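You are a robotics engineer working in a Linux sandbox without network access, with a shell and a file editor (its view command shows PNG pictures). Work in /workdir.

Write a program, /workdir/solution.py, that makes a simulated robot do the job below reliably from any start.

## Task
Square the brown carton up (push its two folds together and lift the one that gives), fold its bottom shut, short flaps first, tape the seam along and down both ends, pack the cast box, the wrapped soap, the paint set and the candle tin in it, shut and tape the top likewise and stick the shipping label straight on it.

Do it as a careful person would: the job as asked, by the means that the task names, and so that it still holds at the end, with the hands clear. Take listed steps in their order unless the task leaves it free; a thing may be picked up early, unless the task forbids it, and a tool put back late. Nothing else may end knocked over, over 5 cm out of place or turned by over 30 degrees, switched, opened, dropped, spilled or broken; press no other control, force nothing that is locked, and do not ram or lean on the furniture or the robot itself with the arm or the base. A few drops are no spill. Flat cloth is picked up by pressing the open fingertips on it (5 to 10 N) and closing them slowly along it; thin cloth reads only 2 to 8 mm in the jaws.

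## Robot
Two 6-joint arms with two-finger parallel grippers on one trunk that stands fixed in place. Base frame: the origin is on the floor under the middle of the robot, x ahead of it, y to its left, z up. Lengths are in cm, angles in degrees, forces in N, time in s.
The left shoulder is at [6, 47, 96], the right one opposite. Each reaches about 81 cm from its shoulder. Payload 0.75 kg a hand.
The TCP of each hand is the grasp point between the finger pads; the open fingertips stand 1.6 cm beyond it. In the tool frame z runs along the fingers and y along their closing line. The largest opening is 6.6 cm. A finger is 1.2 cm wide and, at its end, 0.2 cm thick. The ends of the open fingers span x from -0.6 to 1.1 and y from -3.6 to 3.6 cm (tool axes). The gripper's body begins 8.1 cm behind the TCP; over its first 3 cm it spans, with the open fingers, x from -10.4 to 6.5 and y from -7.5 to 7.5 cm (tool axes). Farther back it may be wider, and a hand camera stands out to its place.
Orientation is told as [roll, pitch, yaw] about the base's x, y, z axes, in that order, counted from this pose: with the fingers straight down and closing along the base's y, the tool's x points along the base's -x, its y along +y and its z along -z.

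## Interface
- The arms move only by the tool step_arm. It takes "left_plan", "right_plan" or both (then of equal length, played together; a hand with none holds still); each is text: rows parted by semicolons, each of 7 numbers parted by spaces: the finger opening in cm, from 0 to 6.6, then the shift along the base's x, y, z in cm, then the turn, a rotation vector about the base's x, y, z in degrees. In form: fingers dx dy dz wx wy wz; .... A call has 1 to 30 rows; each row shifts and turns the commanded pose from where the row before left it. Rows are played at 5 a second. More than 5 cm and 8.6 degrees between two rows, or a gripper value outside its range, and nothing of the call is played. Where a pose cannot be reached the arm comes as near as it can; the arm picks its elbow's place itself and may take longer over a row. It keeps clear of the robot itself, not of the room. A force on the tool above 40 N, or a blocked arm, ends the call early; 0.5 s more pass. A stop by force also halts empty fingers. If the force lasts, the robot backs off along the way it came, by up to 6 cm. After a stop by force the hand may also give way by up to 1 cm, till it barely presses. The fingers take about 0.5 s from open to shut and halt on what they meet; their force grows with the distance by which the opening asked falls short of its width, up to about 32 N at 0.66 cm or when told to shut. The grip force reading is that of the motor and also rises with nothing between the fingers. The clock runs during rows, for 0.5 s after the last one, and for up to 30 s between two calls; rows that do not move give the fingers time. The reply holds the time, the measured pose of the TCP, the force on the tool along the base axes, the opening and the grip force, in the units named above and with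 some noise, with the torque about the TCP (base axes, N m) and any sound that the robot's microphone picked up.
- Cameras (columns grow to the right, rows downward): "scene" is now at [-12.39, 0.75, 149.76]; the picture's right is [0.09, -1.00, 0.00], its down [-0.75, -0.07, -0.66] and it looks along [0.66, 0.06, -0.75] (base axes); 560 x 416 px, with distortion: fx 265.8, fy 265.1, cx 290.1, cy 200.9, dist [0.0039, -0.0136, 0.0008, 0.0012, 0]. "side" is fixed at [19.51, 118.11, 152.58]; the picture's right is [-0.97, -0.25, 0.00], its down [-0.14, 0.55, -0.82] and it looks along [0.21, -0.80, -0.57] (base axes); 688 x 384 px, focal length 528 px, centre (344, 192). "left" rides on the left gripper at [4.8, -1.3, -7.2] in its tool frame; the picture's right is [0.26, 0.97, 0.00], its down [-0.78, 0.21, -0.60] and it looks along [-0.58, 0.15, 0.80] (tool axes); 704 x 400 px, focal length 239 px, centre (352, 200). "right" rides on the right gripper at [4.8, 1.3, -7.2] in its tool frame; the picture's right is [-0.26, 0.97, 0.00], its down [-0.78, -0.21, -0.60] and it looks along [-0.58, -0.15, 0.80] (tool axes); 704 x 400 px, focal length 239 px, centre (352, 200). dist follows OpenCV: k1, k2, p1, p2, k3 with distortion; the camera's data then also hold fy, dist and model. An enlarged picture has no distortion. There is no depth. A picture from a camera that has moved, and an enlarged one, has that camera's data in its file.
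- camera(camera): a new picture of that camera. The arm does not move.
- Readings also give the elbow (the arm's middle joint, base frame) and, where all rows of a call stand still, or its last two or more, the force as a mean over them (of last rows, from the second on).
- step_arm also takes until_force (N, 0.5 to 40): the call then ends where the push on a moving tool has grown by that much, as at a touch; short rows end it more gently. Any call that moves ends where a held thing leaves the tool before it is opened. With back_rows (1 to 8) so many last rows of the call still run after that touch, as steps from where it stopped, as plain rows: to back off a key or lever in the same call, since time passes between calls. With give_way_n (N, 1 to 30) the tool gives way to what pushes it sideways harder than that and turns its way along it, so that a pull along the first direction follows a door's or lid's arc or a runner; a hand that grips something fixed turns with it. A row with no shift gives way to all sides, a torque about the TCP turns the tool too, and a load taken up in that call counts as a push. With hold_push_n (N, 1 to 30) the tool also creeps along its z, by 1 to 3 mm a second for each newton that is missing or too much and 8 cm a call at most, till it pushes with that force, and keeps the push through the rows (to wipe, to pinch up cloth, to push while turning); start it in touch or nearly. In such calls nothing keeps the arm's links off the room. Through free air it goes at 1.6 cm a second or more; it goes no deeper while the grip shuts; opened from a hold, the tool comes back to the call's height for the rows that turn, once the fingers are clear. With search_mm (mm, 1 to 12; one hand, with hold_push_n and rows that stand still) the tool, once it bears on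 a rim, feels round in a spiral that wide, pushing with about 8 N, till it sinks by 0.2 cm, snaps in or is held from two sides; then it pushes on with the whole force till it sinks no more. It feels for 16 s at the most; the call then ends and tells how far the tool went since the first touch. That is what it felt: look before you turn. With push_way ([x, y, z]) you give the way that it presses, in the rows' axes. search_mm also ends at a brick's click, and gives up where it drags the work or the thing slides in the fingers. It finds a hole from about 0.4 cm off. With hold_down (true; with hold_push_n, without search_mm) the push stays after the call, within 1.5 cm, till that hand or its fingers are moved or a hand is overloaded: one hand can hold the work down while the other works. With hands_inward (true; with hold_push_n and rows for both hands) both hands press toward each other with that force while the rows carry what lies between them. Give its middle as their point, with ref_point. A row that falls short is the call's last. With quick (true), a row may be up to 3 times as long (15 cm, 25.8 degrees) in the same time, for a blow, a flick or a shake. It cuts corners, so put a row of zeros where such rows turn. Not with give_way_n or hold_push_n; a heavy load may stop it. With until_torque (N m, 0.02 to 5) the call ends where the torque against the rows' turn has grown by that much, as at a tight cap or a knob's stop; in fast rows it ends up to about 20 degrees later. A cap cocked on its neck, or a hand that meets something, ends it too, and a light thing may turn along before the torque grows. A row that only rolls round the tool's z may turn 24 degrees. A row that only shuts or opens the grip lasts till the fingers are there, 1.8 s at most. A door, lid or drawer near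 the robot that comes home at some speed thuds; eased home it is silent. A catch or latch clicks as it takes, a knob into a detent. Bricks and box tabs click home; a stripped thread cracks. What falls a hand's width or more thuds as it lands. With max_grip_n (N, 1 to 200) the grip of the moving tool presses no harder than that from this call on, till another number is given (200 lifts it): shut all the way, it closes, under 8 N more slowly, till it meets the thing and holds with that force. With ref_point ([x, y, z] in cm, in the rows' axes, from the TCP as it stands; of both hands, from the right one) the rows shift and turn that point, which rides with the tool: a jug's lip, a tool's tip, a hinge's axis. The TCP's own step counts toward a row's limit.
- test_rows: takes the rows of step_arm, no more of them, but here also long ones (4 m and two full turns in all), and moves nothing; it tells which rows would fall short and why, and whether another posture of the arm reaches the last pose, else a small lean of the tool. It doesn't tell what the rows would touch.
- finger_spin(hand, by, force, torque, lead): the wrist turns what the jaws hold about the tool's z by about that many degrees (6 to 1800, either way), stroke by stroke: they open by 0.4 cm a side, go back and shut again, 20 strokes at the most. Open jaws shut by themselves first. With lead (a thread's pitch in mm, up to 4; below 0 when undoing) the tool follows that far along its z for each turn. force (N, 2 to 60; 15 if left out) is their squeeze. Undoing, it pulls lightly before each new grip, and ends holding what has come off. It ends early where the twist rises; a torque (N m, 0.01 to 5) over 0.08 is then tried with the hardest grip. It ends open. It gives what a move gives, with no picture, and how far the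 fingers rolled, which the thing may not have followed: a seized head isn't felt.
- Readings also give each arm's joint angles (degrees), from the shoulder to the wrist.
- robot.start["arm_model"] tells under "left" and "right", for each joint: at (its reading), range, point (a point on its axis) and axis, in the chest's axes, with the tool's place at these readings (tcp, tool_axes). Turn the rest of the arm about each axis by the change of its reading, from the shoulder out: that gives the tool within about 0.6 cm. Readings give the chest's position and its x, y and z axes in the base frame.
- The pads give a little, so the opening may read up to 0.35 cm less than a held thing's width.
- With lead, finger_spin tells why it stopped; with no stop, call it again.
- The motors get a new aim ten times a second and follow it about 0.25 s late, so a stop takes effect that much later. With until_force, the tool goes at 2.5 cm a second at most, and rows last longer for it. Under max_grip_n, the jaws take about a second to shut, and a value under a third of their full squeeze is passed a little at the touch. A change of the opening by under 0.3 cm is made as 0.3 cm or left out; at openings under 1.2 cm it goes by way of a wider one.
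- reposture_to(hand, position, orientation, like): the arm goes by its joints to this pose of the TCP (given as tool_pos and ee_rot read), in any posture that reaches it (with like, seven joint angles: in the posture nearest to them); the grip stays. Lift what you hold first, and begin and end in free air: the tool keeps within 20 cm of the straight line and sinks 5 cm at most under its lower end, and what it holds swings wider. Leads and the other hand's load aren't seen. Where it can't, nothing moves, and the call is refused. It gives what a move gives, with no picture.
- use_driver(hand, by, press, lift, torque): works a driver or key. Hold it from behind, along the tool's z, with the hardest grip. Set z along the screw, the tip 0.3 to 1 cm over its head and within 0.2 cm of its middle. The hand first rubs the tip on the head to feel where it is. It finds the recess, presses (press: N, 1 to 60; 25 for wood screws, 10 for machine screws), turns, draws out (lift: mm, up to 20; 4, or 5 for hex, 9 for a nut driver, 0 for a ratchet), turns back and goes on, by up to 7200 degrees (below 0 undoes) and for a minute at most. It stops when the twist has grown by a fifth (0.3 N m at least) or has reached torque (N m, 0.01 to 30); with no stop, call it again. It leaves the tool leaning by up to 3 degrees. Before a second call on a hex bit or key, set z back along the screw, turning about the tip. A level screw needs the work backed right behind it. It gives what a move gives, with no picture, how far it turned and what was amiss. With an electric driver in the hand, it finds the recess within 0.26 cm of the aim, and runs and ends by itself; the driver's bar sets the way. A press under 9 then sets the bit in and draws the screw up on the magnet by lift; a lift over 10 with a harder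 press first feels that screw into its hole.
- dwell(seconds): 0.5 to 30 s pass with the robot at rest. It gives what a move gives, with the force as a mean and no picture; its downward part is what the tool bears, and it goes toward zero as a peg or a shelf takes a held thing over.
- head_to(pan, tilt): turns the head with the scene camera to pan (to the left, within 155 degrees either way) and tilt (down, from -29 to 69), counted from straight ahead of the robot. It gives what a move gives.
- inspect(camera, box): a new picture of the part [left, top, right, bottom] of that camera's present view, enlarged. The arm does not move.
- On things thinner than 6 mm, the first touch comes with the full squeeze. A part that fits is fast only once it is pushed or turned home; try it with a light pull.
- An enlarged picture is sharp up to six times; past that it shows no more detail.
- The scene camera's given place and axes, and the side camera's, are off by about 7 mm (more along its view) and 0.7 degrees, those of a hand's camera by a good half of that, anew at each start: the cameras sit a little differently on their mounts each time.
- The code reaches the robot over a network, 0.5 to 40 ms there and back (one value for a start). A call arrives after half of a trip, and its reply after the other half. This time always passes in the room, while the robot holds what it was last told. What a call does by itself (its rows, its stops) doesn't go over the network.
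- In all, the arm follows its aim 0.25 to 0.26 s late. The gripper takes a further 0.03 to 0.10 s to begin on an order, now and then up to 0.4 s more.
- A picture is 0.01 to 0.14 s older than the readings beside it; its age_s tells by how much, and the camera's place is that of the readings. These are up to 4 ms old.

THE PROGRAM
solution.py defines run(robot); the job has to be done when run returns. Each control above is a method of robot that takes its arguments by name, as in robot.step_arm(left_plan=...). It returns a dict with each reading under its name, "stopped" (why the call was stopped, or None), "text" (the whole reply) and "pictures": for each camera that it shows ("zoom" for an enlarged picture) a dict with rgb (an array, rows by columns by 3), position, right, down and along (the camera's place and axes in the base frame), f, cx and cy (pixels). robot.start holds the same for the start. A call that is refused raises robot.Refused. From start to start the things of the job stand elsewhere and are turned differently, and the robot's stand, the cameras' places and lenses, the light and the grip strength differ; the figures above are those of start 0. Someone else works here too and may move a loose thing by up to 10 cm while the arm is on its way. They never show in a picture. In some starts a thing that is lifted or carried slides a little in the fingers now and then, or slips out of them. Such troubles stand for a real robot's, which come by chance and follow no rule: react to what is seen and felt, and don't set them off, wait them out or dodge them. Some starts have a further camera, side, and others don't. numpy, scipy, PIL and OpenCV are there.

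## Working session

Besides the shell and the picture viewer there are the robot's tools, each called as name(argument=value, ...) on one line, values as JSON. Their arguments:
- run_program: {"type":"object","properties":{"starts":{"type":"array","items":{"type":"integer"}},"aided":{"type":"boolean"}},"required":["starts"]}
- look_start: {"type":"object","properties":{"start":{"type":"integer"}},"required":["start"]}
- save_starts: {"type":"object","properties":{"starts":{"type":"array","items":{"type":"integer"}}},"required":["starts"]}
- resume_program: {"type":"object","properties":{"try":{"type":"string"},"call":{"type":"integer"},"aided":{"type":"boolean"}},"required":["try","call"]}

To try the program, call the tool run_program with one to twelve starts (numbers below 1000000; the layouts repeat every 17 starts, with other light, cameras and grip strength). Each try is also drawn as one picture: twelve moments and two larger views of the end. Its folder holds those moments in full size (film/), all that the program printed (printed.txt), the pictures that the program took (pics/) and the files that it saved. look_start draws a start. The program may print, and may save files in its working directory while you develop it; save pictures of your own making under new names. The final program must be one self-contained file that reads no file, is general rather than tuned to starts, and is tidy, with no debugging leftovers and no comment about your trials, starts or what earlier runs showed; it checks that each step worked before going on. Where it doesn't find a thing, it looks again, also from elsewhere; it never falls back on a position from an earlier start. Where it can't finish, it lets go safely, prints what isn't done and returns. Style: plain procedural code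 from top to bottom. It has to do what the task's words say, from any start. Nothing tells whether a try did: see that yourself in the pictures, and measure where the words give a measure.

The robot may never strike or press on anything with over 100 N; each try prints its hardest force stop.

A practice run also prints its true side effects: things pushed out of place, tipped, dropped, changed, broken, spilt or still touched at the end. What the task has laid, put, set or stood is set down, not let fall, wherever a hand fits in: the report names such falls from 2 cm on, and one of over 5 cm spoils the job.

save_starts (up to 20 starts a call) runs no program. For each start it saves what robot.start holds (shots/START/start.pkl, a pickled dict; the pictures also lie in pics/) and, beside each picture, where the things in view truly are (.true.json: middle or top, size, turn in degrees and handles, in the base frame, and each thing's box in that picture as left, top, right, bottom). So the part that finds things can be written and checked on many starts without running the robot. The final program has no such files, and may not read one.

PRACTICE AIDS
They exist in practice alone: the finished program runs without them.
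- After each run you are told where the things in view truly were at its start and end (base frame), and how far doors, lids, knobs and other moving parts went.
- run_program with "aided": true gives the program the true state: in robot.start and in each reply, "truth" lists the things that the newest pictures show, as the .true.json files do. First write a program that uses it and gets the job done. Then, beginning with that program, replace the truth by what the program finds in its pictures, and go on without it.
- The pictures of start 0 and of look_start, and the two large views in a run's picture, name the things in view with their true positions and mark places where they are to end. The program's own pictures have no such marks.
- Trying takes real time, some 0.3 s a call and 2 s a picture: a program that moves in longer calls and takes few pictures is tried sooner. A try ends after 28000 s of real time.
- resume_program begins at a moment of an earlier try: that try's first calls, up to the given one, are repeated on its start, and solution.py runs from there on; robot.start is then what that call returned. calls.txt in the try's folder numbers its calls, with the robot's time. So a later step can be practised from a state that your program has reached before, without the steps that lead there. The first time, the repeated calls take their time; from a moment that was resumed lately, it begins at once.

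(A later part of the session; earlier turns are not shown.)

```bash
cd /workdir; cat dev/src/10_base.py dev/src/50_plan.py dev/src/20_camera.py
```

```text
"""Squares, closes, tapes, packs and labels a carton with two arms and the head camera."""
from itertools import islice
from types import SimpleNamespace

import cv2
import numpy as np
from scipy.optimize import least_squares
from scipy.spatial.transform import Rotation

HANDS = ("left", "right")
SIDE = {"left": 1, "right": -1}
UP = np.array([0.0, 0.0, 1.0])
TABLE = 74.0
OPEN = 6.6

S = SimpleNamespace()  # all that the program has been told or has found out


class Trouble(Exception):
    """A step that cannot be finished."""


class Snag(Trouble):
    """The tape gun has caught on something."""


# ---------------------------------------------------------------- geometry
def turn(vector):
    return Rotation.from_rotvec(np.radians(vector)).as_matrix()


def turn_of(R):
    return np.degrees(Rotation.from_matrix(R).as_rotvec())


def cos_sin(angle):
    return np.cos(np.radians(angle)), np.sin(np.radians(angle))


def rx(angle):
    c, s = cos_sin(angle)
    return np.array([[1, 0, 0], [0, c, -s], [0, s, c]])


def ry(angle):
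    c, s = cos_sin(angle)
    return np.array([[c, 0, s], [0, 1, 0], [-s, 0, c]])


def rz(angle):
    c, s = cos_sin(angle)
    return np.array([[c, -s, 0], [s, c, 0], [0, 0, 1]])


def wrap(angle, period=360):
    return (angle + period / 2) % period - period / 2


def spot(place, u, v, z):
    """The point at height z, u along and v across a place (x, y, heading)."""
    return np.array([place[0], place[1], 0]) + rz(place[2]) @ (u, v, z)


def lean(heading, dip, roll=0):
    """Hand axes: fingers toward a heading, dip degrees under level; at roll 0 the hand camera is below."""
    return rz(heading) @ ry(dip + 90) @ rz(roll)


def shifted(pose, by):
    return pose[0] + np.asarray(by, float), pose[1]


def raised(poses, cm):
    return {h: shifted(pose, cm * UP) for h, pose in poses.items()}


def backed(pose, cm):
    return shifted(pose, -cm * pose[1][:, 2])


# ---------------------------------------------------------------- the arms (a pose is fingertip, hand axes)
SHOULDER = {"left": np.array([6.0, 47, 96]), "right": np.array([6.0, -47, 96])}
UPPER_ARM, FOREARM = np.array([5.955, 0, 30.0]), 30.0
TCP_TO_TIP = np.array([0.25, 0, 1.6])
WRIST_TO_TIP = TCP_TO_TIP + (0, 0, 19.98)
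LOWEST = np.array([-175, -104, 0, -175, 10, -175])
HIGHEST = np.array([175, 70, 166, 175, 126, 175])
PLAY = np.array([0.2, 0.82, 0.5, 0, 0, 0])  # how far each joint trails its aim
PARKED = {h: (np.array([27, 56 * SIDE[h], 104.0]), lean(0, 90)) for h in HANDS}


def forward(h, q):
    s = -SIDE[h]
    R = rz(s * q[0]) @ ry(q[1])
    elbow = SHOULDER[h] + R @ UPPER_ARM
    R = R @ ry(q[2])
    wrist = elbow + R[:, 2] * FOREARM
    R = R @ rz(s * q[3]) @ ry(q[4]) @ rz(s * q[5])
    return wrist + R @ WRIST_TO_TIP, R


def inverse(h, pose):
    """Joint angles for a pose; one that is too far gives the stretched arm."""
    s, upper = -SIDE[h], np.linalg.norm(UPPER_ARM)
    w = pose[0] - pose[1] @ WRIST_TO_TIP - SHOULDER[h]
    bend = np.arccos(np.clip((w @ w - upper**2 - FOREARM**2) / (2 * upper * FOREARM), -1, 1))
    slant = np.arctan2(UPPER_ARM[0], UPPER_ARM[2])
    rise = np.arctan2(np.hypot(w[0], w[1]), w[2]) - np.arctan2(FOREARM * np.sin(bend), upper + FOREARM * np.cos(bend))
    q1, q2, q3 = np.degrees([np.arctan2(w[1], w[0]), rise - slant, bend + slant])
    M = (rz(q1) @ ry(q2 + q3)).T @ pose[1]
    q4, q5, q6 = np.degrees([np.arctan2(M[1, 2], M[0, 2]), np.arccos(np.clip(M[2, 2], -1, 1)),
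                             np.arctan2(M[2, 1], -M[2, 0])])
    return np.array([s * q1, q2, q3, s * q4, q5, s * q6])


def stretch(h, pose):
    return np.linalg.norm(pose[0] - pose[1] @ WRIST_TO_TIP - SHOULDER[h])


def reach(h, pose):
    """Degrees that the joint nearest to its end has left in a pose; a cm that is left to stretch counts as four."""
    q = inverse(h, pose) - S.zero[h]
    return min((q - LOWEST).min(), (HIGHEST - q).min(), 4 * (60.1 - stretch(h, pose)))


def read_joints(h):
    roll, pitch, yaw = S.reply[h + "_ee_rot"]
    R = rz(yaw) @ ry(pitch) @ rx(roll) @ ry(180)
    return inverse(h, (np.array(S.reply[h + "_tool_pos"]) + R @ TCP_TO_TIP, R))


def where(h):
    return forward(h, read_joints(h) + S.zero[h])


def opening(h):
    return S.reply[h + "_width"]


def behind(h):
    """From the commanded fingertip to the true one."""
    return where(h)[0] - S.goal[h][0]


def ask(control, **arguments):
    reply = getattr(S.robot, control)(**arguments)
    if "left_tool_pos" in reply:
        S.reply = {name: value for name, value in reply.items() if name != "pictures"}
    S.heard += "".join(line for line in reply["text"].splitlines() if line.startswith("heard"))
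    return reply


def anchor(h):
    """Count the next rows from where the hand has come to rest."""
    S.goal[h] = where(h)
    S.aim[h] = forward(h, read_joints(h) + S.lag[h])


def rows_for(h, path):
    rows, q = [], inverse(h, S.goal[h])
    for pose in path:
        before, q = q, inverse(h, pose)
        S.lag[h] = np.clip(S.lag[h] + np.clip(8 * (q - before), -PLAY, PLAY), -PLAY, PLAY)
        (p0, R0), (p1, R1) = S.aim[h], forward(h, q - S.zero[h] + S.lag[h])
        step = (p1 - R1 @ TCP_TO_TIP) - (p0 - R0 @ TCP_TO_TIP)
        rows.append(" ".join("%.3f" % v for v in (S.width[h], *step, *turn_of(R1 @ R0.T))))
        S.goal[h], S.aim[h] = pose, (p1, R1)
    return "; ".join(rows)


def play(paths, **options):
    """Play one pose a row for each hand; tells whether all rows ran."""
    count = max(len(path) for path in paths.values())
    paths = {h: path + [path[-1]] * (count - len(path)) for h, path in paths.items()}
    for part in np.array_split(np.arange(count), -(-count // 30)):
        plans = {h + "_plan": rows_for(h, [paths[h][i] for i in part]) for h in paths}
        reply = ask("step_arm", **plans, **options)
        if reply["stopped"] or "out of reach" in reply["text"]:
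            for h in paths:
                S.lag[h] = np.zeros(6)
                anchor(h)
            return False
    return True


def press(left=None, right=None, cm=0.8, degrees=5, **options):
    """Straight lines through poses, counted from the last command, so that a push is kept."""
    stops = {h: [v] if isinstance(v, tuple) else v for h, v in zip(HANDS, (left, right)) if v is not None}
    last, paths = {h: S.goal[h] for h in stops}, {h: [] for h in stops}
    for i in range(max(len(v) for v in stops.values())):
        ahead = {h: v[min(i, len(v) - 1)] for h, v in stops.items()}
        legs = {h: (ahead[h][0] - last[h][0], turn_of(ahead[h][1] @ last[h][1].T)) for h in stops}
        count = int(max(max(np.linalg.norm(d) / cm, np.linalg.norm(w) / degrees) for d, w in legs.values()) + 0.99)
        for h, (d, w) in legs.items():
            paths[h] += [(last[h][0] + d * t, turn(w * t) @ last[h][1]) for t in np.linspace(0, 1, max(count, 1) + 1)[1:]]
        last = ahead
    return play(paths, **options)


def move(left=None, right=None, cm=2.5, **options):
    """Straight lines through free air."""
    for h, stops in zip(HANDS, (left, right)):
        if stops is not None:
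            anchor(h)
    return press(left, right, cm=cm, degrees=6, **options)


def arrive(**poses):
    """Move to poses and correct what is left."""
    for _ in range(3):
        move(**poses, cm=1.5)
        if max(np.linalg.norm(where(h)[0] - pose[0]) for h, pose in poses.items()) < 0.45:
            return True
    return False


def lift(cm, *hands):
    return press(**{h: shifted(S.goal[h], cm * UP) for h in hands}, cm=2)


def back_off(ways):
    return move(**{h: shifted(where(h), way) for h, way in ways.items()})


def jaws(force=200, **widths):
    S.width.update(widths)
    return play({h: [S.goal[h]] * 2 for h in widths}, max_grip_n=force)


def per_hand(steps):
    """A list of {hand: pose} as {hand: list of poses}."""
    return {h: [step[h] for step in steps] for h in steps[0]}


# ---------------------------------------------------------------- keeping clear
def grid(xs, ys, zs):
    return np.array([(x, y, z) for x in xs for y in ys for z in zs], float)


HAND_BODY = np.vstack([grid((-2, 2), (-7.5, -4, 0, 4, 7.5), (-8.6, -11)), grid((4, 6.5), (-2, 2), (-9.7, -13)),
                       grid((-6.5, -9, -11.5), (-2.2, 2.2), (-11, -15)), grid((-3, 3), (-3, 3), (-16, -21, -25))])
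ROOM = {"table": ((40, 0, 0), 200, 200, TABLE), "deck": ((-12.5, 0, 0), 30, 62, 83.0),
        "mast": ((-22, 0, 0), 5, 5, 150.0)}  # each a block: place, half length, half width, top


def hand_points(pose, width, load=()):
    fingers = [(x * (0.4 + 0.33 * d), y * (width / 2 + 0.2 + 0.3 * d), -d)
               for d in (0, 2.5, 5, 7.5) for x in (-1, 1) for y in (-1, 1)]
    return pose[0] + np.vstack([fingers, HAND_BODY, *load]) @ pose[1].T


def clearance(points, blocks):
    gaps = [99.0]
    for place, half_length, half_width, top in blocks:
        local = np.abs((points - spot(place, 0, 0, 0)) @ rz(place[2]))
        gaps.append(np.max([local[:, 0] - half_length, local[:, 1] - half_width, points[:, 2] - top], axis=0).min())
    return min(gaps)


def apart(a, b):
    return np.linalg.norm(a[:, None] - b[None], axis=2).min()


def joint_path(h, poses):
    path = []
    for a, b in zip(poses, poses[1:]):
        qa, qb = inverse(h, a), inverse(h, b)
        fine = [forward(h, qa + (qb - qa) * t) for t in np.linspace(0, 1, 13)]
        size = max(max(np.linalg.norm(p[0] - o[0]) / 3.6, np.linalg.norm(turn_of(p[1] @ o[1].T)) / 7)
                   for o, p in zip(fine, fine[1:]))
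        count = int(max(12 * size, np.abs(qb - qa).max() / 9)) + 1
        path += [forward(h, qa + (qb - qa) * t) for t in np.linspace(0, 1, count + 1)[1:]]
    return path


def route(h, goal, others):
    """The first of some ways to a pose that keeps clear of all things and of the other hand's points."""
    def room(pose):
        points = hand_points(pose, max(S.width[h], opening(h)), S.load[h])
        return min(clearance(points, S.blocks.values()), apart(points, others) - 2.5)

    start, best = where(h), (-99, None)
    enough = min(2.5, room(start) - 0.3, room(goal) - 0.3)
    out = np.array([-0.4, SIDE[h], 0.6])
    detours = [(0 * UP, 0 * UP)] + [(a * d, b * d) for d in (5 * UP, 10 * UP, 8 * out, 16 * UP, 15 * out)
                                    for a, b in ((1, 0), (0, 1), (1, 1))]
    for middle in ([], [PARKED[h]]):
        for first, last in detours:
            poses = [start] + [shifted(start, first)] * bool(first.any()) + middle
            poses += [shifted(goal, last)] * bool(last.any()) + [goal]
            if all(reach(h, pose) > 8 for pose in poses[1:-1]):
                path = joint_path(h, poses)
                gap = min(room(pose) for pose in path)
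                if gap >= enough:
                    return path
                best = max(best, (gap, path), key=lambda pair: pair[0])
    if best[0] < min(0, enough - 1):
        raise Trouble("the %s hand finds no free way" % h)
    return best[1]


def travel(**goals):
    """Bring the hands to poses by free ways, together where they cannot meet."""
    def points(h, pose):
        return hand_points(pose, S.width[h], S.load[h])

    paths = {}
    for h, other in (HANDS, HANDS[::-1]):
        if h in goals:
            anchor(h)
            paths[h] = route(h, goals[h], points(other, goals.get(other) or where(other)))
    turns = [paths]
    if len(paths) == 2:
        count = max(len(path) for path in paths.values())
        both = {h: path + [path[-1]] * (count - len(path)) for h, path in paths.items()}
        if min(apart(points("left", a), points("right", b)) for a, b in zip(*both.values())) < 4:
            turns = [{"right": route("right", PARKED["right"], points("left", where("left")))},
                     {"left": paths["left"]}, {"right": joint_path("right", [PARKED["right"], goals["right"]])}]
    for part in turns:
        if not play(part):
            return False
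    return True


def clear_of_trunk(h, pose):
    """Ask whether the arm would come down to a pose that is near the robot's trunk."""
    kept, path = (S.goal[h], S.aim[h], S.lag[h]), joint_path(h, [where(h), shifted(pose, (6, 0, 22))])
    rows = rows_for(h, path[::-4][::-1] + [shifted(pose, (-0.3, 0, -0.1))])
    S.goal[h], S.aim[h], S.lag[h] = kept
    return "robot's body" not in ask("test_rows", **{h + "_plan": rows})["text"]


def park(*hands):
    return travel(**{h: PARKED[h] for h in hands or HANDS if h not in S.busy})


def put_back(h):
    """Set what a hand holds down where it was taken."""
    hold, height, least_opening = S.taken_from[h]
    for _ in range(3):
        if travel(**{h: shifted(hold, height * UP)}):
            break
    if opening(h) > least_opening:
        press(**{h: hold}, cm=1.6)
    jaws(**{h: OPEN})
    S.load[h] = []
    back_off({h: 9 * UP})


# ---------------------------------------------------------------- choosing where to work
def slack(steps, least=-99, **widths):
    """The least room (cm) that hands in these steps, each {hand: pose}, leave to things and to the ends of reach."""
    blocks, room = [block for key, block in S.blocks.items() if key not in ("table", "carton")], 99
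    for step in steps:
        for h, pose in step.items():
            room = min(room, reach(h, pose) / 4)
            if room > least:
                room = min(room, clearance(hand_points(pose, widths.get(h, OPEN), S.load[h]), blocks))
            if room <= least:
                return room
    return room


def floor_room(points, places):
    """The least room (cm) around points of the carton in these places."""
    blocks = [block for key, block in S.blocks.items() if key not in ("table", "carton", "deck")]
    points = np.vstack([placed(points, place) for place in places])
    high = points[points[:, 2] > TABLE + 2]
    return min(clearance(points, blocks), clearance(high, [ROOM["deck"]]) - 1 if len(high) else 99)


def sheet(length, width, zs, v=0):
    return grid(np.linspace(-length / 2, length / 2, 9), v + np.linspace(-width / 2, width / 2, int(width / 2.6) + 2), zs)


def choose(options, room_of, enough=2.0):
    """Of (cost, option) pairs the cheapest one with enough room, or else a cheap one with much."""
    best, best_worth = None, -99
    for cost, option in sorted(options, key=lambda pair: pair[0]):
        if enough - cost <= best_worth:
            break
        worth = min(room_of(option, best_worth + cost), enough) - cost
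        if worth > best_worth:
            best, best_worth, room = option, worth, worth + cost
    log('  chose', best, 'room %.1f' % room)  #dev
    return best, room


def least_of(least, *rooms):
    """The least value of some functions, but no more of them called than it takes to fall under a bound."""
    room = 99
    for measure in rooms:
        room = min(room, measure())
        if room <= least:
            break
    return room


def places_near(place, headings):
    """Places all over the middle of the table, with a cost for the way there."""
    spots = grid(np.arange(S.table_x[0] + 9, min(S.table_x[1] - 8, 52), 1.5), np.arange(-24, 14, 1.5), headings)
    return [(0.03 * np.hypot(*(p - place)[:2]) + 0.004 * abs(p[2] - place[2]), p) for p in spots]


# ---------------------------------------------------------------- the head camera
def corrected(picture, error=None):
    """The picture with its camera's place and axes as they truly are."""
    error = S.camera_error if error is None else error
    axes = turn(error[3:]) @ np.column_stack([picture["right"], picture["down"], picture["along"]])
    return dict(picture, eye=picture["position"] + error[:3], axes=axes)


def project(picture, points):
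    local = (np.atleast_2d(points) - picture["eye"]) @ picture["axes"]
    return local[:, :2] / local[:, 2:] * picture["f"] + (picture["cx"], picture["cy"])


def on_level(picture, pixels, z):
    flat = (np.atleast_2d(pixels) - (picture["cx"], picture["cy"])) / picture["f"]
    rays = np.column_stack([flat, np.ones(len(flat))]) @ picture["axes"].T
    return picture["eye"] + rays * ((z - picture["eye"][2]) / rays[:, 2:])


def zoom(point, radius):
    """An enlarged picture that shows radius cm above and below a point."""
    view = corrected(S.view)
    rows, columns = S.view_size
    u, v = project(view, point)[0]
    high = min(view["f"] * radius / ((point - view["eye"]) @ view["axes"][:, 2]), rows / 2 - 1)
    wide = high * columns / rows
    u, v = np.clip(u, wide, columns - wide), np.clip(v, high, rows - high)
    box = [int(u - wide), int(v - high), int(u + wide), int(v + high)]
    return corrected(ask("inspect", camera="scene", box=box)["pictures"]["zoom"])


def aim_head(pan, tilt):
    ask("head_to", pan=pan, tilt=tilt)
    picture = ask("camera", camera="scene")["pictures"]["scene"]
    S.view_size = picture["rgb"].shape[:2]
    S.view = {name: value for name, value in picture.items() if name != "rgb"}


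def begin(robot):
    S.robot, S.heard, S.places, S.taken, S.busy = robot, "", {}, set(), set()
    S.flaps = dict(hinge=BOTTOM_UP, short=0, left=0, right=0)
    S.reply = {name: value for name, value in robot.start.items() if name != "pictures"}
    S.zero, S.lag = ({h: np.zeros(6) for h in HANDS} for _ in range(2))
    S.goal, S.aim, S.taken_from, S.doubts, S.standing = {}, {}, {}, [], False
    S.slip, S.gun_rest = np.zeros(6), np.zeros(3)
    S.width, S.load = {h: OPEN for h in HANDS}, {h: [] for h in HANDS}
    S.camera_error, S.table_tone = np.zeros(6), np.array([-0.08, -0.18, 5.25])
    S.blocks = dict(ROOM, unknown=((40, 0, 0), 200, 200, TABLE + 8), behind=((83, 0, 0), 20, 100, 125.0))
    for h in HANDS:
        anchor(h)
    aim_head(0, 42)
```

```bash
cd /workdir; cat dev/src/70_flaps.py; cat dev/extra.py dev/spy.py
```

```text
# ---------------------------------------------------------------- the standing carton
# Its place has u toward the robot and v to the right. Flap angles count inward from upright.
BOTTOM_UP, UPRIGHT = 90.85, 83.4  # heights of the short flaps' hinges
STANDING = sheet(22.6, 15.6, (TABLE + 0.5, TABLE + 9.5))


def carton_shape(angles):
    shape = [("brown", cuboid(22.4, 15.5, TABLE, angles["hinge"] + 0.45))]
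    for name, axis, side in (("short", 0, 1), ("short", 0, -1), ("left", 1, -1), ("right", 1, 1)):
        c, s = cos_sin(angles[name])
        if c > 0.3:
            corners = np.array([(side * ((11.15, 7.7)[axis] - r * s), w * (7.4, 11.0)[axis], angles["hinge"] + 0.35 * axis + r * c)
                                for r in (-2, FLAP) for w in (-1, 1)])
            shape.append(("brown", corners[:, (axis, 1 - axis, 2)]))
    return shape


def carton_block(place):
    corners = np.vstack([corners for _, corners in carton_shape(S.flaps)])
    low, high = corners.min(axis=0), corners.max(axis=0)
    return across(place, (low[1] + high[1]) / 2), 11.3, (high[1] - low[1]) / 2, high[2]


def note_carton(place=None, **flaps):
    S.flaps.update(flaps)
    S.carton = S.carton if place is None else np.array(place, float)
    S.blocks["carton"], S.standing = carton_block(S.carton), True


def find_carton(cm, degrees):
    place, fit = locate(view(spot(S.carton, 0, 0, TABLE + 9), 17 + cm), carton_shape(S.flaps), S.carton, cm, degrees)
    log('  carton', place, true_carton(place), '%.2f' % fit, flaps())  #dev
    return place, fit


def follow_carton():
    """Look how far the carton has slid under the hands."""
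    place, fit = find_carton(2, 6)
    if fit > 0.7:
        note_carton(place)


def see_carton(*other_flaps):
    """Look for the carton with the hands out of the way, first where and as it should be."""
    park()
    found = []
    for cm, degrees in ((3, 8), (14, 45), (20, 90)):
        picture = view(spot(S.carton, 0, 0, TABLE + 10), 18 + cm)
        for angles in (S.flaps, *[S.flaps | other for other in other_flaps]):
            found.append((*locate(picture, carton_shape(angles), S.carton, cm, degrees), angles))
            log('  carton', found[-1][0], true_carton(found[-1][0]), '%.2f' % found[-1][1], *list(angles.values())[1:], flaps())  #dev
        place, fit, angles = max(found, key=lambda one: one[1])
        if fit > 0.88:
            break
    if fit < 0.75:
        raise Trouble("the carton does not stand as it should")
    note_carton(place, **angles)
    check_things()


def moved(a, b):
    return np.hypot(*(a - b)[:2]) > 1.3 or abs(wrap(a[2] - b[2], 180)) > 5


def come_to_carton(poses_at):
    """Bring the hands to poses at the carton and look again from there, as it may have been moved meanwhile."""
    before = S.carton
    travel(**poses_at(before))
    if moved(find_carton(11, 15)[0], before):
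        see_carton()
        travel(**poses_at(S.carton))


def pinching(place, up=0):
    """The right hand on the right flap; but a carton that is open at both ends shears, and takes a hand on each short flap."""
    if S.flaps["hinge"] == UPRIGHT or S.flaps["short"] > 80:
        return {"right": (spot(place, 0, HALF_WIDTH, S.flaps["hinge"] + 4.2 + up), lean(place[2] + 180, 90))}
    hands = {}
    for h, s in SIDE.items():
        for dip in range(70, 111, 8):
            hands[h] = spot(place, s * HALF_LENGTH, 0, BOTTOM_UP + 3 + up), lean(place[2] + 90 * s, dip)
            if stretch(h, hands[h]) < 58.5:
                break
    return hands


def way_room(place, least):
    """The room for shifting the carton to a place."""
    way = np.linspace(S.carton, place, 6)
    return least_of(least, lambda: place[0] - S.table_x[0] - 7, lambda: floor_room(STANDING, way[2:]) + 0.5,
                    lambda: slack([pinching(p, 1) for p in way[2::3]] + [pinching(place, 6.5)], least))


def shift_carton(place, meanwhile=None):
    """Take the carton to a place: two hands carry it, one slides it."""
    hands = list(pinching(place))
    if "left" not in hands:
        park("left")
    S.width.update({h: OPEN for h in hands})
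    come_to_carton(lambda p: pinching(p, 6.5))
    move(**pinching(S.carton), cm=1.5)
    for h in hands:
        jaws(force=12 if h == "left" else 22, **{h: 0})  # the left pads give where the hands' dips change unlike
    st('pinched', *hands)  #dev
    way = [pinching(p, 1.2 * (len(hands) - 1)) for p in np.linspace(S.carton, place, 9)]
    press(**per_hand(way + [pinching(place)]), cm=1, degrees=4)
    st('shifted', *hands)  #dev
    note_carton(place)
    if meanwhile:
        meanwhile()
    jaws(**{h: 4 for h in hands})
    move(**pinching(place, 6.5), cm=2)
    see_carton()


def place_for(room_of, headings):
    """A place where some work has room and to which the carton can be slid."""
    options = [(0, S.carton)] + [(0.7 + 0.3 * cost, place) for cost, place in places_near(S.carton, headings)]
    return choose(options, lambda place, least: least_of(least, lambda: room_of(place, least), lambda: way_room(place, least)))[0]


def bring_carton(room_of, headings):
    for _ in range(3):
        place = place_for(room_of, headings)
        if not moved(place, S.carton):
            return
        shift_carton(place)


# ---------------------------------------------------------------- folding the flaps
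def at_short_flaps(place, angle, reach_out=3.4):
    """Open hands astride the end walls, the inner fingers on the short flaps."""
    c, s = cos_sin(angle)
    radius = np.interp(angle, (60, 130), (5.5, 4.5))
    return {h: (spot(place, side * (HALF_LENGTH - radius * s + reach_out), 1.5 * side, S.flaps["hinge"] + radius * c),
                lean(place[2] + 90 * side, 76)) for h, side in SIDE.items()}


def over_long_flap(angle):
    """Distance from the seam and height of a fingertip on a long flap."""
    c, s = cos_sin(angle)
    gap = 0.2 + 0.85 * abs(cos_sin(angle - 45)[1])
    return HALF_WIDTH - 6 * s + gap * c, S.flaps["hinge"] + 0.35 + 6 * c + gap * s


def at_long_flap(place, h, angle):
    v, z = over_long_flap(angle)
    return spot(place, 0, -SIDE[h] * v, z), lean(place[2] + 90 * SIDE[h], 45)


def bracing(place):
    return spot(place, 0, -8.4, UPRIGHT - 1), lean(place[2] + 90, 45)


def holding_seam(place, angle):
    """The left hand at the near end, one finger on the left flap; when that is shut the other is on the right one."""
    v, z = over_long_flap(angle)
    return spot(place, 7.5, 1.6 - v, z), lean(place[2] + 180, 55)


def folding_room(place, least):
    steps = [{h: at_long_flap(place, h, angle) for h in HANDS} for angle in (105, 40, -25)]
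    steps += [at_short_flaps(place, angle) for angle in (-20, 130)] + [{"left": holding_seam(place, a)} for a in (20, 105)]
    return slack(steps, least - 0.5) + 0.5


def crease_short_flaps(first):
    """Fold both short flaps in from an angle and pinch them against the end walls, so that they stay down."""
    S.width.update(left=OPEN, right=OPEN)
    come_to_carton(lambda place: raised(at_short_flaps(place, first), 6))
    swept = (move(**at_short_flaps(S.carton, first), cm=1.5)
             and press(**per_hand([at_short_flaps(S.carton, angle) for angle in range(first + 10, 131, 10)]), cm=1.1)
             and max(np.linalg.norm(behind(h)) for h in HANDS) < 1.5)
    st('130')  #dev
    if swept:
        for width, reach_out in ((4.5, 2.6), (2.6, 2.8), (1, 3.0)):
            S.width.update(left=width, right=width)
            press(**raised(at_short_flaps(S.carton, 130, reach_out), -0.5), cm=0.2, max_grip_n=20)
        ask("dwell", seconds=3)
        st('creased')  #dev
        S.width.update(left=OPEN, right=OPEN)
        press(**raised(at_short_flaps(S.carton, 130, 1.8), -0.3), cm=0.3, max_grip_n=200)
    move(**raised(at_short_flaps(S.carton, 130, 1.8), 14), cm=1.8)
    note_carton(short=95 if swept else 40)
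    return swept


def fold_long_flaps():
    """Fold both long flaps and leave the left hand on the seam; tells whether they have come down."""
    def arc(h, first=-25):
        return [at_long_flap(S.carton, h, angle) for angle in (*range(first, 106, 10), 108)]

    def outside(place):
        return {h: shifted(at_long_flap(place, h, min(-25, S.flaps[h] - 20)), rz(place[2]) @ (0, -2.5 * SIDE[h], 1)) for h in HANDS}

    S.width.update(left=OPEN, right=OPEN)
    come_to_carton(outside)
    if S.flaps["hinge"] == UPRIGHT:  # the spread flap is too soft to stand against the other one
        move(left=bracing(S.carton), right=arc("right")[0], cm=1.2)
        press(right=arc("right"), cm=1.1)
        st('right', pos=True)  #dev
        press(left=arc("left", -45), cm=1.1)
    else:
        move(**{h: arc(h)[0] for h in HANDS}, cm=1.2)
        press(**{h: arc(h) for h in HANDS}, cm=1.1)
    st('long', pos=True)  #dev
    if max(abs(where(h)[0][2] - S.flaps["hinge"] - 0.9) for h in HANDS) > 0.9:
        press(*[[at_long_flap(S.carton, h, angle) for angle in range(90, -1, -15)] for h in HANDS], cm=1.5)
        lift(6, *HANDS)
        note_carton(short=70, left=10, right=10)
        return False
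    press(left=[at_long_flap(S.carton, "left", angle) for angle in range(90, -1, -10)], cm=1.3)
    S.width["left"] = 3.2
    move(left=[shifted(S.goal["left"], rz(S.carton[2]) @ (2, -3, 5)), shifted(holding_seam(S.carton, 10), 5 * UP),
               holding_seam(S.carton, 10)])
    press(left=[holding_seam(S.carton, angle) for angle in range(20, 111, 10)], cm=1)
    move(right=shifted(where("right"), rz(S.carton[2]) @ (0, 5, 7)), cm=1.5)
    st('held', 'left', pos=True)  #dev
    if where("left")[0][2] > S.flaps["hinge"] + 1.9:
        back_off({"left": 9 * UP})
        note_carton(left=50, right=50)
        return False
    note_carton(left=90, right=90)
    S.busy = {"left"}
    follow_carton()
    return True


def fold_shut(room_of):
    for first in (-20, -40, -40, -40):
        if max(S.flaps["left"], S.flaps["right"]) < 30:
            bring_carton(room_of, range(145, 176, 5))
        if (S.flaps["short"] > 80 or crease_short_flaps(first)) and fold_long_flaps():
            return
        see_carton({"short": 0}, {"left": 0, "right": 0}, {"left": 50, "right": 50})
    raise Trouble("the flaps do not fold shut")



TN={'feeder':'label feeder','tape gun':'red tape gun','flat carton':'brown carton'}
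def true_error(name,p):
    t=D.truth.get(TN.get(name,name))
    if not t or t['n']!=D.n: return ''
    return 'err %s'%np.r_[p[:2]-t['centre'][:2],wrap(p[2]-t['yaw']-90*(name in('feeder','flat carton')),180)*(name!='candle tin')]
def true_carton(p=None):
    T=D.truth; b=T.get('brown carton'); t=T.get('brown carton inside')
    if not b or not t or b['n']!=D.n: return None
    f=np.array(b['centre'],float); n=rz(b['yaw']+90)[:2,0]; n=n*np.sign(n@(np.array(t['top'][:2])-f[:2]))
    c=np.r_[f[:2]+7.65*n,180+wrap(b['yaw'],180)]
    return c if p is None else np.r_[p[:2]-c[:2],wrap(p[2]-c[2],180)]
def true_gun(guess):
    t=D.truth['red tape gun']; c=np.array(t['centre'],float); hd=np.array(t['handles'][0],float)-c
    def f(w):
        R=turn(w)@guess; A=np.abs(R[2])@[15.35,6.25,2.9]
        return np.r_[(R@GH-hd)/0.06,(np.degrees(np.arccos(np.clip(R[2,2],-1,1)))-t['tilt'])/0.4,(A-(t['foot_top_z'][1]-t['foot_top_z'][0])/2)/0.15,w/30]
    return c,turn(least_squares(f,np.zeros(3)).x)@guess
def gun_report(tag,h='right'):
    if D.truth.get('red tape gun',{}).get('n')!=D.n: return log(tag,S.heard[-40:])
    F=gun_frames(S.slip); c,Rg=true_gun(F[:,:3]); C=true_carton(); C=S.carton if C is None else C; o=spot(C,0,0,S.flaps['hinge']+.55); Rc=rz(C[2])
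    kin=placed(ROLLER,F); true=c+Rg@ROLLER; f=lambda v,d=1:'('+','.join('%.*f'%(d,x) for x in v)+')'
    G=where(h)[1]@GUN_IN_HAND
    log(tag.replace(' ',''),'true',f((true-o)@Rc),'-est',f((true-kin)@Rc),'dR',f(turn_of(G.T@Rg),0),*(['slip',f(S.slip[:3],0),f(S.slip[3:])] if tag.startswith('saw') else ['T%.2f'%(np.array(S.reply[h+'_torque'])@Rc)[1],'C',f(C-S.carton),''.join(w[0] for w in S.heard.replace('heard','').replace(':',' ').split())[-12:]]))
GH=np.array([-9.36,-1.66,0]); ROL=np.array([14.15,-5.05,0.1])

def far_wall_shot():
    pose=(spot(S.carton,-15,3,S.flaps['hinge']+3),lean(S.carton[2]+180,80,180))
    try:
        if slack([{'right':pose}])>1.5: travel(right=pose); ask('camera',camera='right'); park()
        else: log('no far shot')
    except Trouble as e: log('no far shot',e)
"""dev harness: logs, keeps pictures and truth, checkpoints between steps"""
import os,pickle,sys,time,traceback,shutil,numpy as np,cv2
np.set_printoptions(precision=2,suppress=True,linewidth=170)
D=type('D',(),{})(); D.n=0; D.truth={}; D.tag=''; D.hist=[]; D.fine=0
def log(*a):
    with open('log.txt','a') as f: print('%3d'%D.n,*a,file=f)
QUIET=('left_','right_','clock','chest','head','left joints','right joints','stops so far','stopped in')
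class Spy:
    def __init__(s,robot,M): s.r=robot; s.M=M; s.start=robot.start; s.Refused=robot.Refused; s.note(robot.start)
    def note(s,r):
        if 'clock' in r: D.clock=r['clock']
        for t in r.get('truth',[]): D.truth[t['name']]=dict(t,t=D.clock,n=D.n)
    def __getattr__(s,name):
        def f(**kw):
            r=getattr(s.r,name)(**kw); S=s.M['S']
            if name!='test_rows': D.n+=1
            s.note(r); who='<'.join(x.name for x in traceback.extract_stack()[::-1] if x.name not in('f','ask','play','press','move','zoom','<lambda>','<listcomp>','<dictcomp>'))
            who='<'.join(who.split('<')[:2])
            D.hist.append(dict(n=D.n,name=name,who=who,kw=kw,r={k:v for k,v in r.items() if k not in('pictures','truth')},goal=dict(getattr(S,'goal',{})),fl=flaps()))
            if name=='step_arm':
                extra=[l[:150] for l in r['text'].split('\n') if not l.startswith(QUIET)]
                if r['stopped'] or extra: log('  !',who,(r['stopped'] or '').replace('stopped in ','').replace('the force on the tool','F')[:60],extra or '')
            for k,c in r.get('pictures',{}).items():
                if name=='step_arm': continue
                os.makedirs('my',exist_ok=True); b='my/%03d_%s_%s'%(D.n,k[0],who.replace('<','-'))
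                cv2.imwrite(b+'.png',c['rgb'][:,:,::-1])
                pickle.dump(dict({a:v for a,v in c.items() if a!='rgb'},truth=dict(D.truth),S={a:v for a,v in vars(S).items() if a!='robot'},n=D.n),open(b+'.pkl','wb'))
            return r
        return f
def f1(v,d=1): return '('+','.join('%.*f'%(d,x) for x in v)+')'
def flaps():
    s=[''.join(w[0] if w!='back' else 'k' for w in n.split()[2:])+'=%.0f'%t['now'] for n,t in D.truth.items() if n.startswith('brown carton ') and 'now' in t and t['n']==D.n and abs(t['now'])>3 and 'back wall' not in n]
    b=D.truth.get('brown carton')
    return ' '.join(sorted(s,key=lambda x:(x[1],x[0])))+(' | %s %.0f %.0f'%(f1(b['centre']),b['yaw'],b['tilt']) if b and b['n']==D.n else '')
def st(tag,*hs,pos=False):
    M=D.M; S=M['S']
    log(tag,*['%s%s e%s F%s%s'%(h[0],f1(M['where'](h)[0]) if pos else '',f1(M['behind'](h)),f1(S.reply[h+'_force'],0),' w%.1f'%S.reply[h+'_width'] if S.reply[h+'_width']<6.3 else '') for h in hs or M['HANDS']],flaps())
def drive(robot,M,resume=None,until=None):
    S=M['S']; D.M=M; steps=M['STEPS']; names=[s[0] if isinstance(s[0],str) else s[0].__name__ for s in steps]; k=0; D.clock=0; os.makedirs('ck',exist_ok=True); t0=time.time()
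    if resume:
        for f in os.listdir(f'/workdir/runs/{resume[0]}/ck'): 
            if int(f[:2])<=resume[1]: shutil.copy(f'/workdir/runs/{resume[0]}/ck/{f}','ck')
        k=resume[1]; ck=pickle.load(open('ck/%02d.pkl'%k,'rb')); vars(S).update(ck['S']); D.n=ck['n']; D.truth=ck['truth']; S.robot=Spy(robot,M)
    else: M['begin'](Spy(robot,M))
    try:
        for i in range(k,len(steps) if until is None else until+1):
            pickle.dump(dict(S={a:v for a,v in vars(S).items() if a!='robot'},n=D.n,truth=D.truth),open('ck/%02d.pkl'%i,'wb'))
            log('== %d %s  t=%.0f wall=%.0f'%(i,names[i],D.clock,time.time()-t0)); steps[i][1]()
        pickle.dump(dict(S={a:v for a,v in vars(S).items() if a!='robot'},n=D.n,truth=D.truth),open('ck/%02d.pkl'%(i+1),'wb')); log('== END t=%.0f wall=%.0f'%(D.clock,time.time()-t0),flaps())
    except Exception as e:
        log('FAILED',repr(e),flaps(),'' if type(e).__name__=='Trouble' else ''.join(traceback.format_exc().splitlines(True)[-8:]))
    finally: pickle.dump(D.hist,open('hist.pkl','wb'))
def load(b):
    b=b[:-4] if b[-4]=='.' else b; c=pickle.load(open(b+'.pkl','rb')); c['rgb']=cv2.imread(b+'.png')[:,:,::-1].copy(); return c
```

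```bash
cd /workdir; cat dev/src/40_see.py
```

```text
# ---------------------------------------------------------------- finding things
COLOURS = {  # logarithms of red to green, blue to green and brightness, each against those of the table top
    "table": [(0, 0, 0), (-0.02, -0.05, -0.4), (-0.03, -0.08, -0.8)],
    "white": [(0.09, 0.15, 0.3), (0.05, 0.13, 0.05), (0.11, 0.04, -0.3)],
    "pink": [(0.13, 0.22, 0.05), (0.27, 0.2, 0.1), (0.43, 0.17, -0.4)],
    "yellow": [(0.12, -0.39, 0.2), (0.06, -0.25, 0.05), (0.23, -0.69, -0.6)],
    "green": [(-0.27, -0.24, -0.5), (-0.2, -0.15, -0.1)],
    "brown": [(0.34, -0.17, 0), (0.16, -0.15, 0), (0.33, -0.24, -0.6), (0.35, -0.25, -1.2)],
    "orange": [(0.43, -0.48, -0.6), (0.38, -0.45, -0.1), (0.65, -0.4, -0.5)],
    "red": [(0.85, 0, -0.9), (1.05, 0, -0.7), (0.7, 0.05, -0.5)],
    "dark": [(0.08, 0.08, -1.0), (0.07, 0.17, -0.7), (0.12, 0.1, -1.6), (0.22, -0.15, -2.0)]}
MISTAKEN = {"pink": "white", "yellow": "brown orange", "orange": "yellow", "brown": "orange"}  # in glare, shade or print


def cuboid(length, width, bottom, top, u=0, v=0):
    return grid((u - length / 2, u + length / 2), (v - width / 2, v + width / 2), (bottom, top))


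def drum(radius, bottom, top, u=0, v=0):
    return np.array([(u + radius * np.cos(a), v + radius * np.sin(a), z)
                     for a in np.arange(24) * np.pi / 12 for z in (bottom, top)])


GOODS = {"wrapped soap": (7.8, 5.2, 2.6), "paint set": (9.2, 3.4, 3.2), "cast box": (8.4, 5.4, 3.0),
         "candle tin": (5.4, 5.4, 3.7)}
SHAPES = {  # a shape is a list of convex parts, each with its colour
    name: [(colour, cuboid(*GOODS[name][:2], z, TABLE + GOODS[name][2])) for z in (TABLE, TABLE + GOODS[name][2])]
    for name, colour in (("wrapped soap", "pink"), ("paint set", "yellow"), ("cast box", "white"))}
SHAPES["candle tin"] = [("white", drum(2.25, 77.7, 77.7)), ("green", drum(2.7, TABLE, 77.7))]
SHAPES["feeder"] = [("white", cuboid(11.4, 7.6, 81.5, 81.5, u=-2.6)), ("dark", cuboid(11.6, 11.8, TABLE, 81.4))]
GUN_PARTS = [("red", drum(3.7, 2.6, 2.6, 3.8, 0.75)), ("orange", drum(5.45, -2.5, 2.4, 3.8, 0.75)),
             ("red", cuboid(13, 2.1, -1.6, 1.6, -8.8, -1.72))]  # hub, roll and handle; x runs toward the roller, z along it
SHAPES["tape gun"] = [(colour, corners + (TABLE + 2.9) * UP) for colour, corners in GUN_PARTS]
FOOTPRINTS = {name: [(0, 0, *size)] for name, size in GOODS.items()}  # u, v, length, width, height
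FOOTPRINTS["feeder"] = [(0, 0, 12, 11.8, 7.5), (-6, 0, 4.6, 7.6, 7.5)]
FOOTPRINTS["tape gun"] = [(3.8, 0.75, 10.4, 10.4, 5.8), (-8.8, -1.72, 13, 2.4, 4.6), (11.5, -3.5, 7.6, 5.6, 5.6)]
CUBE = cuboid(6, 6, -3, 3)
DOUBTED, IGNORED = (0.4, 0.5), (0.4, 0.1)  # the value and the weight that hidden points have in a fit


def named(point, radius):
    """An enlarged picture with its colours named."""
    picture = zoom(np.array(point, float), radius)
    image = np.log(cv2.GaussianBlur(picture["rgb"].astype(np.float32), (0, 0), 1) + 8)
    tones = np.dstack([image[..., 0] - image[..., 1], image[..., 2] - image[..., 1], image[..., 1]])
    greenish = tones[(tones[..., 1] < -0.08) & (tones[..., 2] > 4.4)]
    if len(greenish) > 1000:
        greenish = greenish[greenish[:, 0] < np.percentile(greenish[:, 0], 10) + 0.05]
        if np.median(greenish[:, 0]) < 0.03:
            S.table_tone = np.median(greenish, axis=0)
    names, samples = zip(*[(i, tone) for i, kind in enumerate(COLOURS.values()) for tone in kind])
    weights = np.float32([1, 1, 0.22])
    gaps = [((tones - np.float32(S.table_tone + tone)) * weights) ** 2 @ ONES for tone in samples]
    picture["colours"] = np.array(names, np.uint8)[np.argmin(gaps, axis=0)]
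    picture["bare"] = cv2.morphologyEx(np.uint8(picture["colours"] == 0) & (tones[..., 2] > S.table_tone[2] - 0.6),
                                       cv2.MORPH_OPEN, np.ones((5, 5)))
    picture["slopes"] = slopes(picture)
    return picture


def view(point, radius, shown=None):
    """A picture in which the robot has no colour, nor has what it holds, but for the load of one hand."""
    picture = named(point, radius)
    hide(picture, grid((-5, 17.9), (-65, 65), (83,)))
    for h in HANDS:
        tip, axes = where(h)
        points = hand_points((tip, axes), opening(h))
        forearm = np.vstack([tip - 21 * axes[:, 2] + CUBE, S.reply[h + "_elbow"] + CUBE])
        loads = [tip + load @ axes.T for load in S.load[h] if h != shown]
        for part in (points[:16][0::2], points[:16][1::2], points[16:], forearm, *loads):
            hide(picture, part)
    return picture


def view_things(point, radius):
    """A view in which the standing carton hides what lies behind it."""
    picture = view(point, radius)
    for _, corners in carton_shape(S.flaps) if S.standing else ():
        hide(picture, placed(corners, S.carton))
    return picture


def outline(picture, points):
    return cv2.convexHull(np.float32(project(picture, points)))[:, 0]


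def hide(picture, points):
    cv2.fillConvexPoly(picture["colours"], np.int32(outline(picture, points)), 255)


def frames(places):
    """Places (x, y, heading) as matrices of three axes and an origin; such matrices stay as they are."""
    places = np.asarray(places, float)
    if places.shape[-1] == 4:
        return places
    x, y, heading = np.moveaxis(places, -1, 0)
    c, s = cos_sin(heading)
    return np.moveaxis(np.array([[c, -s, 0 * c, x], [s, c, 0 * c, y], [0 * c, 0 * c, 0 * c + 1, 0 * c]]), (0, 1), (-2, -1))


def placed(points, place):
    frame = frames(place)
    return points @ frame[:, :3].T + frame[:, 3]


def pixels_at(picture, points, places):
    """Where points of a shape appear for each of many places: two tables, of columns and of rows."""
    seen = np.float32(picture["axes"].T @ (frames(places) - np.outer(picture["eye"], (0, 0, 0, 1))))
    x, y, z = (seen[:, i] @ np.float32([*points.T, np.ones(len(points))]) for i in range(3))
    return [side / z * np.float32(picture["f"]) + np.float32(picture[c]) for side, c in ((x, "cx"), (y, "cy"))]


def inner_points(picture, shape, place):
    """For each part, points in it that no earlier part of another colour covers."""
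    parts = []
    for i, (colour, corners) in enumerate(shape):
        points = np.random.default_rng(0).dirichlet(np.full(len(corners), 1.2 / len(corners)), 80) @ corners
        points += 0.06 * (corners.mean(axis=0) - points)
        for other, cover in shape[:i]:
            if other != colour:
                points = points[depth_in(picture, placed(cover, place), placed(points, place)) < 0]
        parts.append((colour, points))
    return parts


def rim_points(picture, shape, place):
    """Points just inside and just outside the outline of a shape of one colour."""
    points, ways = edge_points(picture, shape, place, inner=False)
    points, ways = placed(points[::3], place), ways[::3]
    pixels, scale = project(picture, points), picture["f"] / np.linalg.norm(points[0] - picture["eye"])
    parts = []
    for colour, side in ((shape[0][0], -1), ("not " + shape[0][0], 1)):
        rim = np.vstack([on_level(picture, pixels + ways * scale * side * cm, points[:, 2:]) for cm in (0.5, 1.6)])
        depth = np.max([depth_in(picture, placed(corners, place), rim) for _, corners in shape], axis=0)
        parts.append((colour, (rim[-side * depth > 0.4 * scale] - spot(place, 0, 0, 0)) @ rz(place[2])))
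    return parts


def depth_in(picture, corners, points):
    """How many pixels deep points appear inside the outline of a part."""
    hull = outline(picture, corners)
    return np.array([cv2.pointPolygonTest(hull, tuple(pixel), True) for pixel in project(picture, points)])


def mean_shown(values, shown, hidden):
    weights = np.where(shown, np.float32(1), np.float32(hidden[1]))
    return (np.where(shown, values, np.float32(hidden[0])) * weights).sum(axis=1) / weights.sum(axis=1)


def colour_fit(picture, parts, places, hidden=DOUBTED):
    """For each place, the share of a shape's points with the right colour."""
    shares = []
    for colour, points in parts:
        if len(points):
            seen = cv2.remap(picture["colours"], *pixels_at(picture, points, places), cv2.INTER_NEAREST, borderValue=255)
            worth = np.zeros(256, np.float32)
            worth[:len(COLOURS)] = [name not in colour if colour.startswith("not") else (name == colour) + 0.5 * (name in MISTAKEN.get(colour, ""))
                                    for name in COLOURS]
            shares.append(mean_shown(worth[seen], seen != 255, hidden))
    return np.mean(shares, axis=0)


def edge_points(picture, shape, place, inner=True):
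    """Points along the outlines of a shape's parts, with the way across the outline in the picture."""
    points, ways = [], []
    for i, (_, corners) in enumerate(shape):
        pixels = project(picture, placed(corners, place))
        hull = cv2.convexHull(np.float32(pixels), returnPoints=False)[:, 0]
        for a, b in zip(hull, np.roll(hull, -1)):
            along = pixels[b] - pixels[a]
            count = int(np.linalg.norm(along) / 5) + 1
            line = np.linspace(corners[a], corners[b], 2 * count + 1)[1::2]
            for _, other in [] if inner else shape[:i] + shape[i + 1:]:
                line = line[depth_in(picture, placed(other, place), placed(line, place)) < 1] if len(line) else line
            points += list(line)
            ways += [np.array([along[1], -along[0]]) / (np.linalg.norm(along) + 1e-6)] * len(line)
    return np.array(points), np.float32(ways)


def edge_fit(picture, points, ways, places):
    """For each place, how sharply the picture changes across these outline points."""
    pixels = pixels_at(picture, points, places)
    right, down = (cv2.remap(slope, *pixels, cv2.INTER_LINEAR) for slope in picture["slopes"])
    slope = right * ways[:, :1] + down * ways[:, 1:]
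    tint = slope - (slope @ ONES)[..., None] / 3
    shown = cv2.remap(picture["colours"], *pixels, cv2.INTER_NEAREST, borderValue=255) != 255
    return mean_shown(np.tanh(4 * np.sqrt(slope**2 @ ONES) + 12 * np.sqrt(tint**2 @ ONES)), shown, (0.2, 0.1))


def around(place, cm, step, degrees, turn_step):
    shifts, turns = np.arange(-cm, cm + 0.001, step), np.arange(-degrees, degrees + 0.001, turn_step)
    return np.stack(np.meshgrid(shifts, shifts, turns), axis=-1).reshape(-1, 3) + place


def best_of(places, fit):
    return places[np.argmax(np.concatenate([fit(part) for part in np.array_split(places, len(places) // 4000 + 1)]))]


def colour_points(picture, shape, place):
    return (rim_points if shape[0][0] == "brown" else inner_points)(picture, shape, place)


def fit_at(picture, shape, place, hidden=DOUBTED):
    return colour_fit(picture, colour_points(picture, shape, place), place[None], hidden)[0]


def locate(picture, shape, near, cm, degrees):
    """The place, within so many cm and degrees of one, at which a shape fits the picture, and how well (0 to 1)."""
    place, inner = np.array(near, float), shape[0][0] != "brown"
    size = np.ptp(np.vstack([corners for _, corners in shape])[:, :2], axis=0).max()
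    stride, parts = 12 if inner else 5, colour_points(picture, shape, place)
    place = best_of(around(place, cm, max(1, cm / 14), degrees, min(stride, degrees / 2) + 1e-6),
                    lambda places: colour_fit(picture, parts, places))
    parts = colour_points(picture, shape, place)
    if inner and len({colour for colour, _ in shape}) == 1:
        parts += rim_points(picture, shape, place)[1:]
    place = best_of(around(place, 1.5, 0.5, min(stride, degrees), stride / 4), lambda places: colour_fit(picture, parts, places, IGNORED))
    twist = min(70 / size, degrees / 2)
    for step, count in ((0.2, 5), (0.06, 3)):
        points, ways = edge_points(picture, shape, place, inner)
        place = best_of(around(place, step * count, step, step * count * twist, step * twist + 1e-6),
                        lambda places: edge_fit(picture, points, ways, places) + 0.5 * colour_fit(picture, parts, places, IGNORED))
    return place, fit_at(picture, shape, place)


def look_over_table():
    """Find the near edge of the table and the foot of the leaflet's board."""
    picture = view((50, -8, TABLE), 36)
    xs = np.arange(20, 90, 0.5)
    ys = np.arange(-50, 30, 0.5)
    pixels = pixels_at(picture, grid((0,), ys, (TABLE,)), grid(xs, (0,), (0,)))
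    bare = cv2.remap(picture["bare"], *pixels, cv2.INTER_NEAREST).mean(axis=1)
    board = np.isin(cv2.remap(picture["colours"], *pixels, cv2.INTER_NEAREST), (1, 2))
    edge = xs[np.argmax(bare > 0.08)]
    row = np.argmax((board.mean(axis=1) > 0.3) & (xs > edge + 30) | (xs == xs[-1]))
    foot, middle = xs[row] - 1, np.median(ys[board[row:row + 4].any(axis=0)]) if board[row].any() else 0
    for i, top in enumerate((80, 86, 92, 101)):
        S.blocks["leaflet", i] = ((foot + 20 + 3.8 * i, middle, 0), 20, 25, top)
    S.table_x = (edge if edge > 24 else 18, foot)
    log('table', S.table_x, middle, D.truth.get('leaflet', {}).get('centre'))  #dev


def note(name, place):
    S.places[name] = place
    S.taken.discard(name)
    for i, (u, v, length, width, height) in enumerate(FOOTPRINTS[name]):
        S.blocks[name, i] = ((*spot(place, u, v, 0)[:2], place[2]), length / 2, width / 2, TABLE + height)


def forget(name):
    del S.places[name]
    S.taken.add(name)
    S.blocks = {key: block for key, block in S.blocks.items() if key[0] != name}


LYING = {"feeder": (1, 0, 60), "tape gun": (-1, 30, 60), "paint set": (-1, 0, 90), "candle tin": (1, 0, 0),
         "wrapped soap": (1, 0, 90), "cast box": (1, 0, 90)}  # side of the table, usual heading and its range


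def survey(side):
    """Find all that lies on one side of the table; tells what is missing."""
    middle, missing = np.mean(S.table_x), []
    picture = view_things((middle + 1, 30 * side - 6, TABLE + 2), 27)
    table = cv2.convexHull(cv2.findNonZero(picture["bare"]))
    for name, (on_side, heading, degrees) in LYING.items():
        if on_side == side and name not in S.taken:
            if name == "cast box":
                picture["colours"][cv2.fillConvexPoly(0 * picture["bare"], table, 1) == 0] = 255
                hide(picture, grid((S.table_x[1], 95), (-60, 60), (TABLE,)))
            place, fit = locate(picture, SHAPES[name], (middle, 30 * side - 6, heading), 30, degrees)
            log('  saw', name, place, round(float(fit), 2), true_error(name, place))  #dev
            if fit < 0.55:
                missing.append(name)
                continue
            note(name, place)
            for _, corners in SHAPES[name]:
                hide(picture, placed(corners, place))
    return missing


def survey_again(side):
    """Survey a side, and where something is missing once more with the hands parked."""
    missing = survey(side)
    if missing:
        park()
        missing = survey(side)
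    if set(missing) - set(S.places):
        raise Trouble("I do not find the " + ", ".join(missing))


def look_again(name):
    """Find a thing anew, first near its last place."""
    before = S.places[name]
    for cm, degrees in ((2, 8), (12, 40)):
        picture = view_things(spot(before, 0, 0, TABLE + 2), cm + (7 if name in GOODS else 15))
        place, fit = locate(picture, SHAPES[name], before, cm, min(degrees, LYING[name][2]))
        log('  again', name, place, true_error(name, place), '%.2f' % fit)  #dev
        if fit > 0.6:
            if fit > 0.8 or fit_at(picture, SHAPES[name], before) < fit - 0.06:  # else too little of it shows
                note(name, place)
            return
    park()
    survey_again(LYING[name][0])


def check_things():
    """Look again for each thing that does not show at its place."""
    picture = view_things((np.mean(S.table_x) - 4, -6, TABLE), 34)
    for name, place in list(S.places.items()):
        if fit_at(picture, SHAPES[name], place, hidden=(1, 1)) < 0.55:
            log('  check', name, true_error(name, place))  #dev
            look_again(name)


def come_to(name, poses_at):
    """Bring a hand to a pose at a thing and look again from there, as it may have been moved meanwhile."""
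    for _ in range(3):
        before = S.places[name]
        travel(**poses_at(before))
        look_again(name)
        if not moved(S.places[name], before):
            return
```

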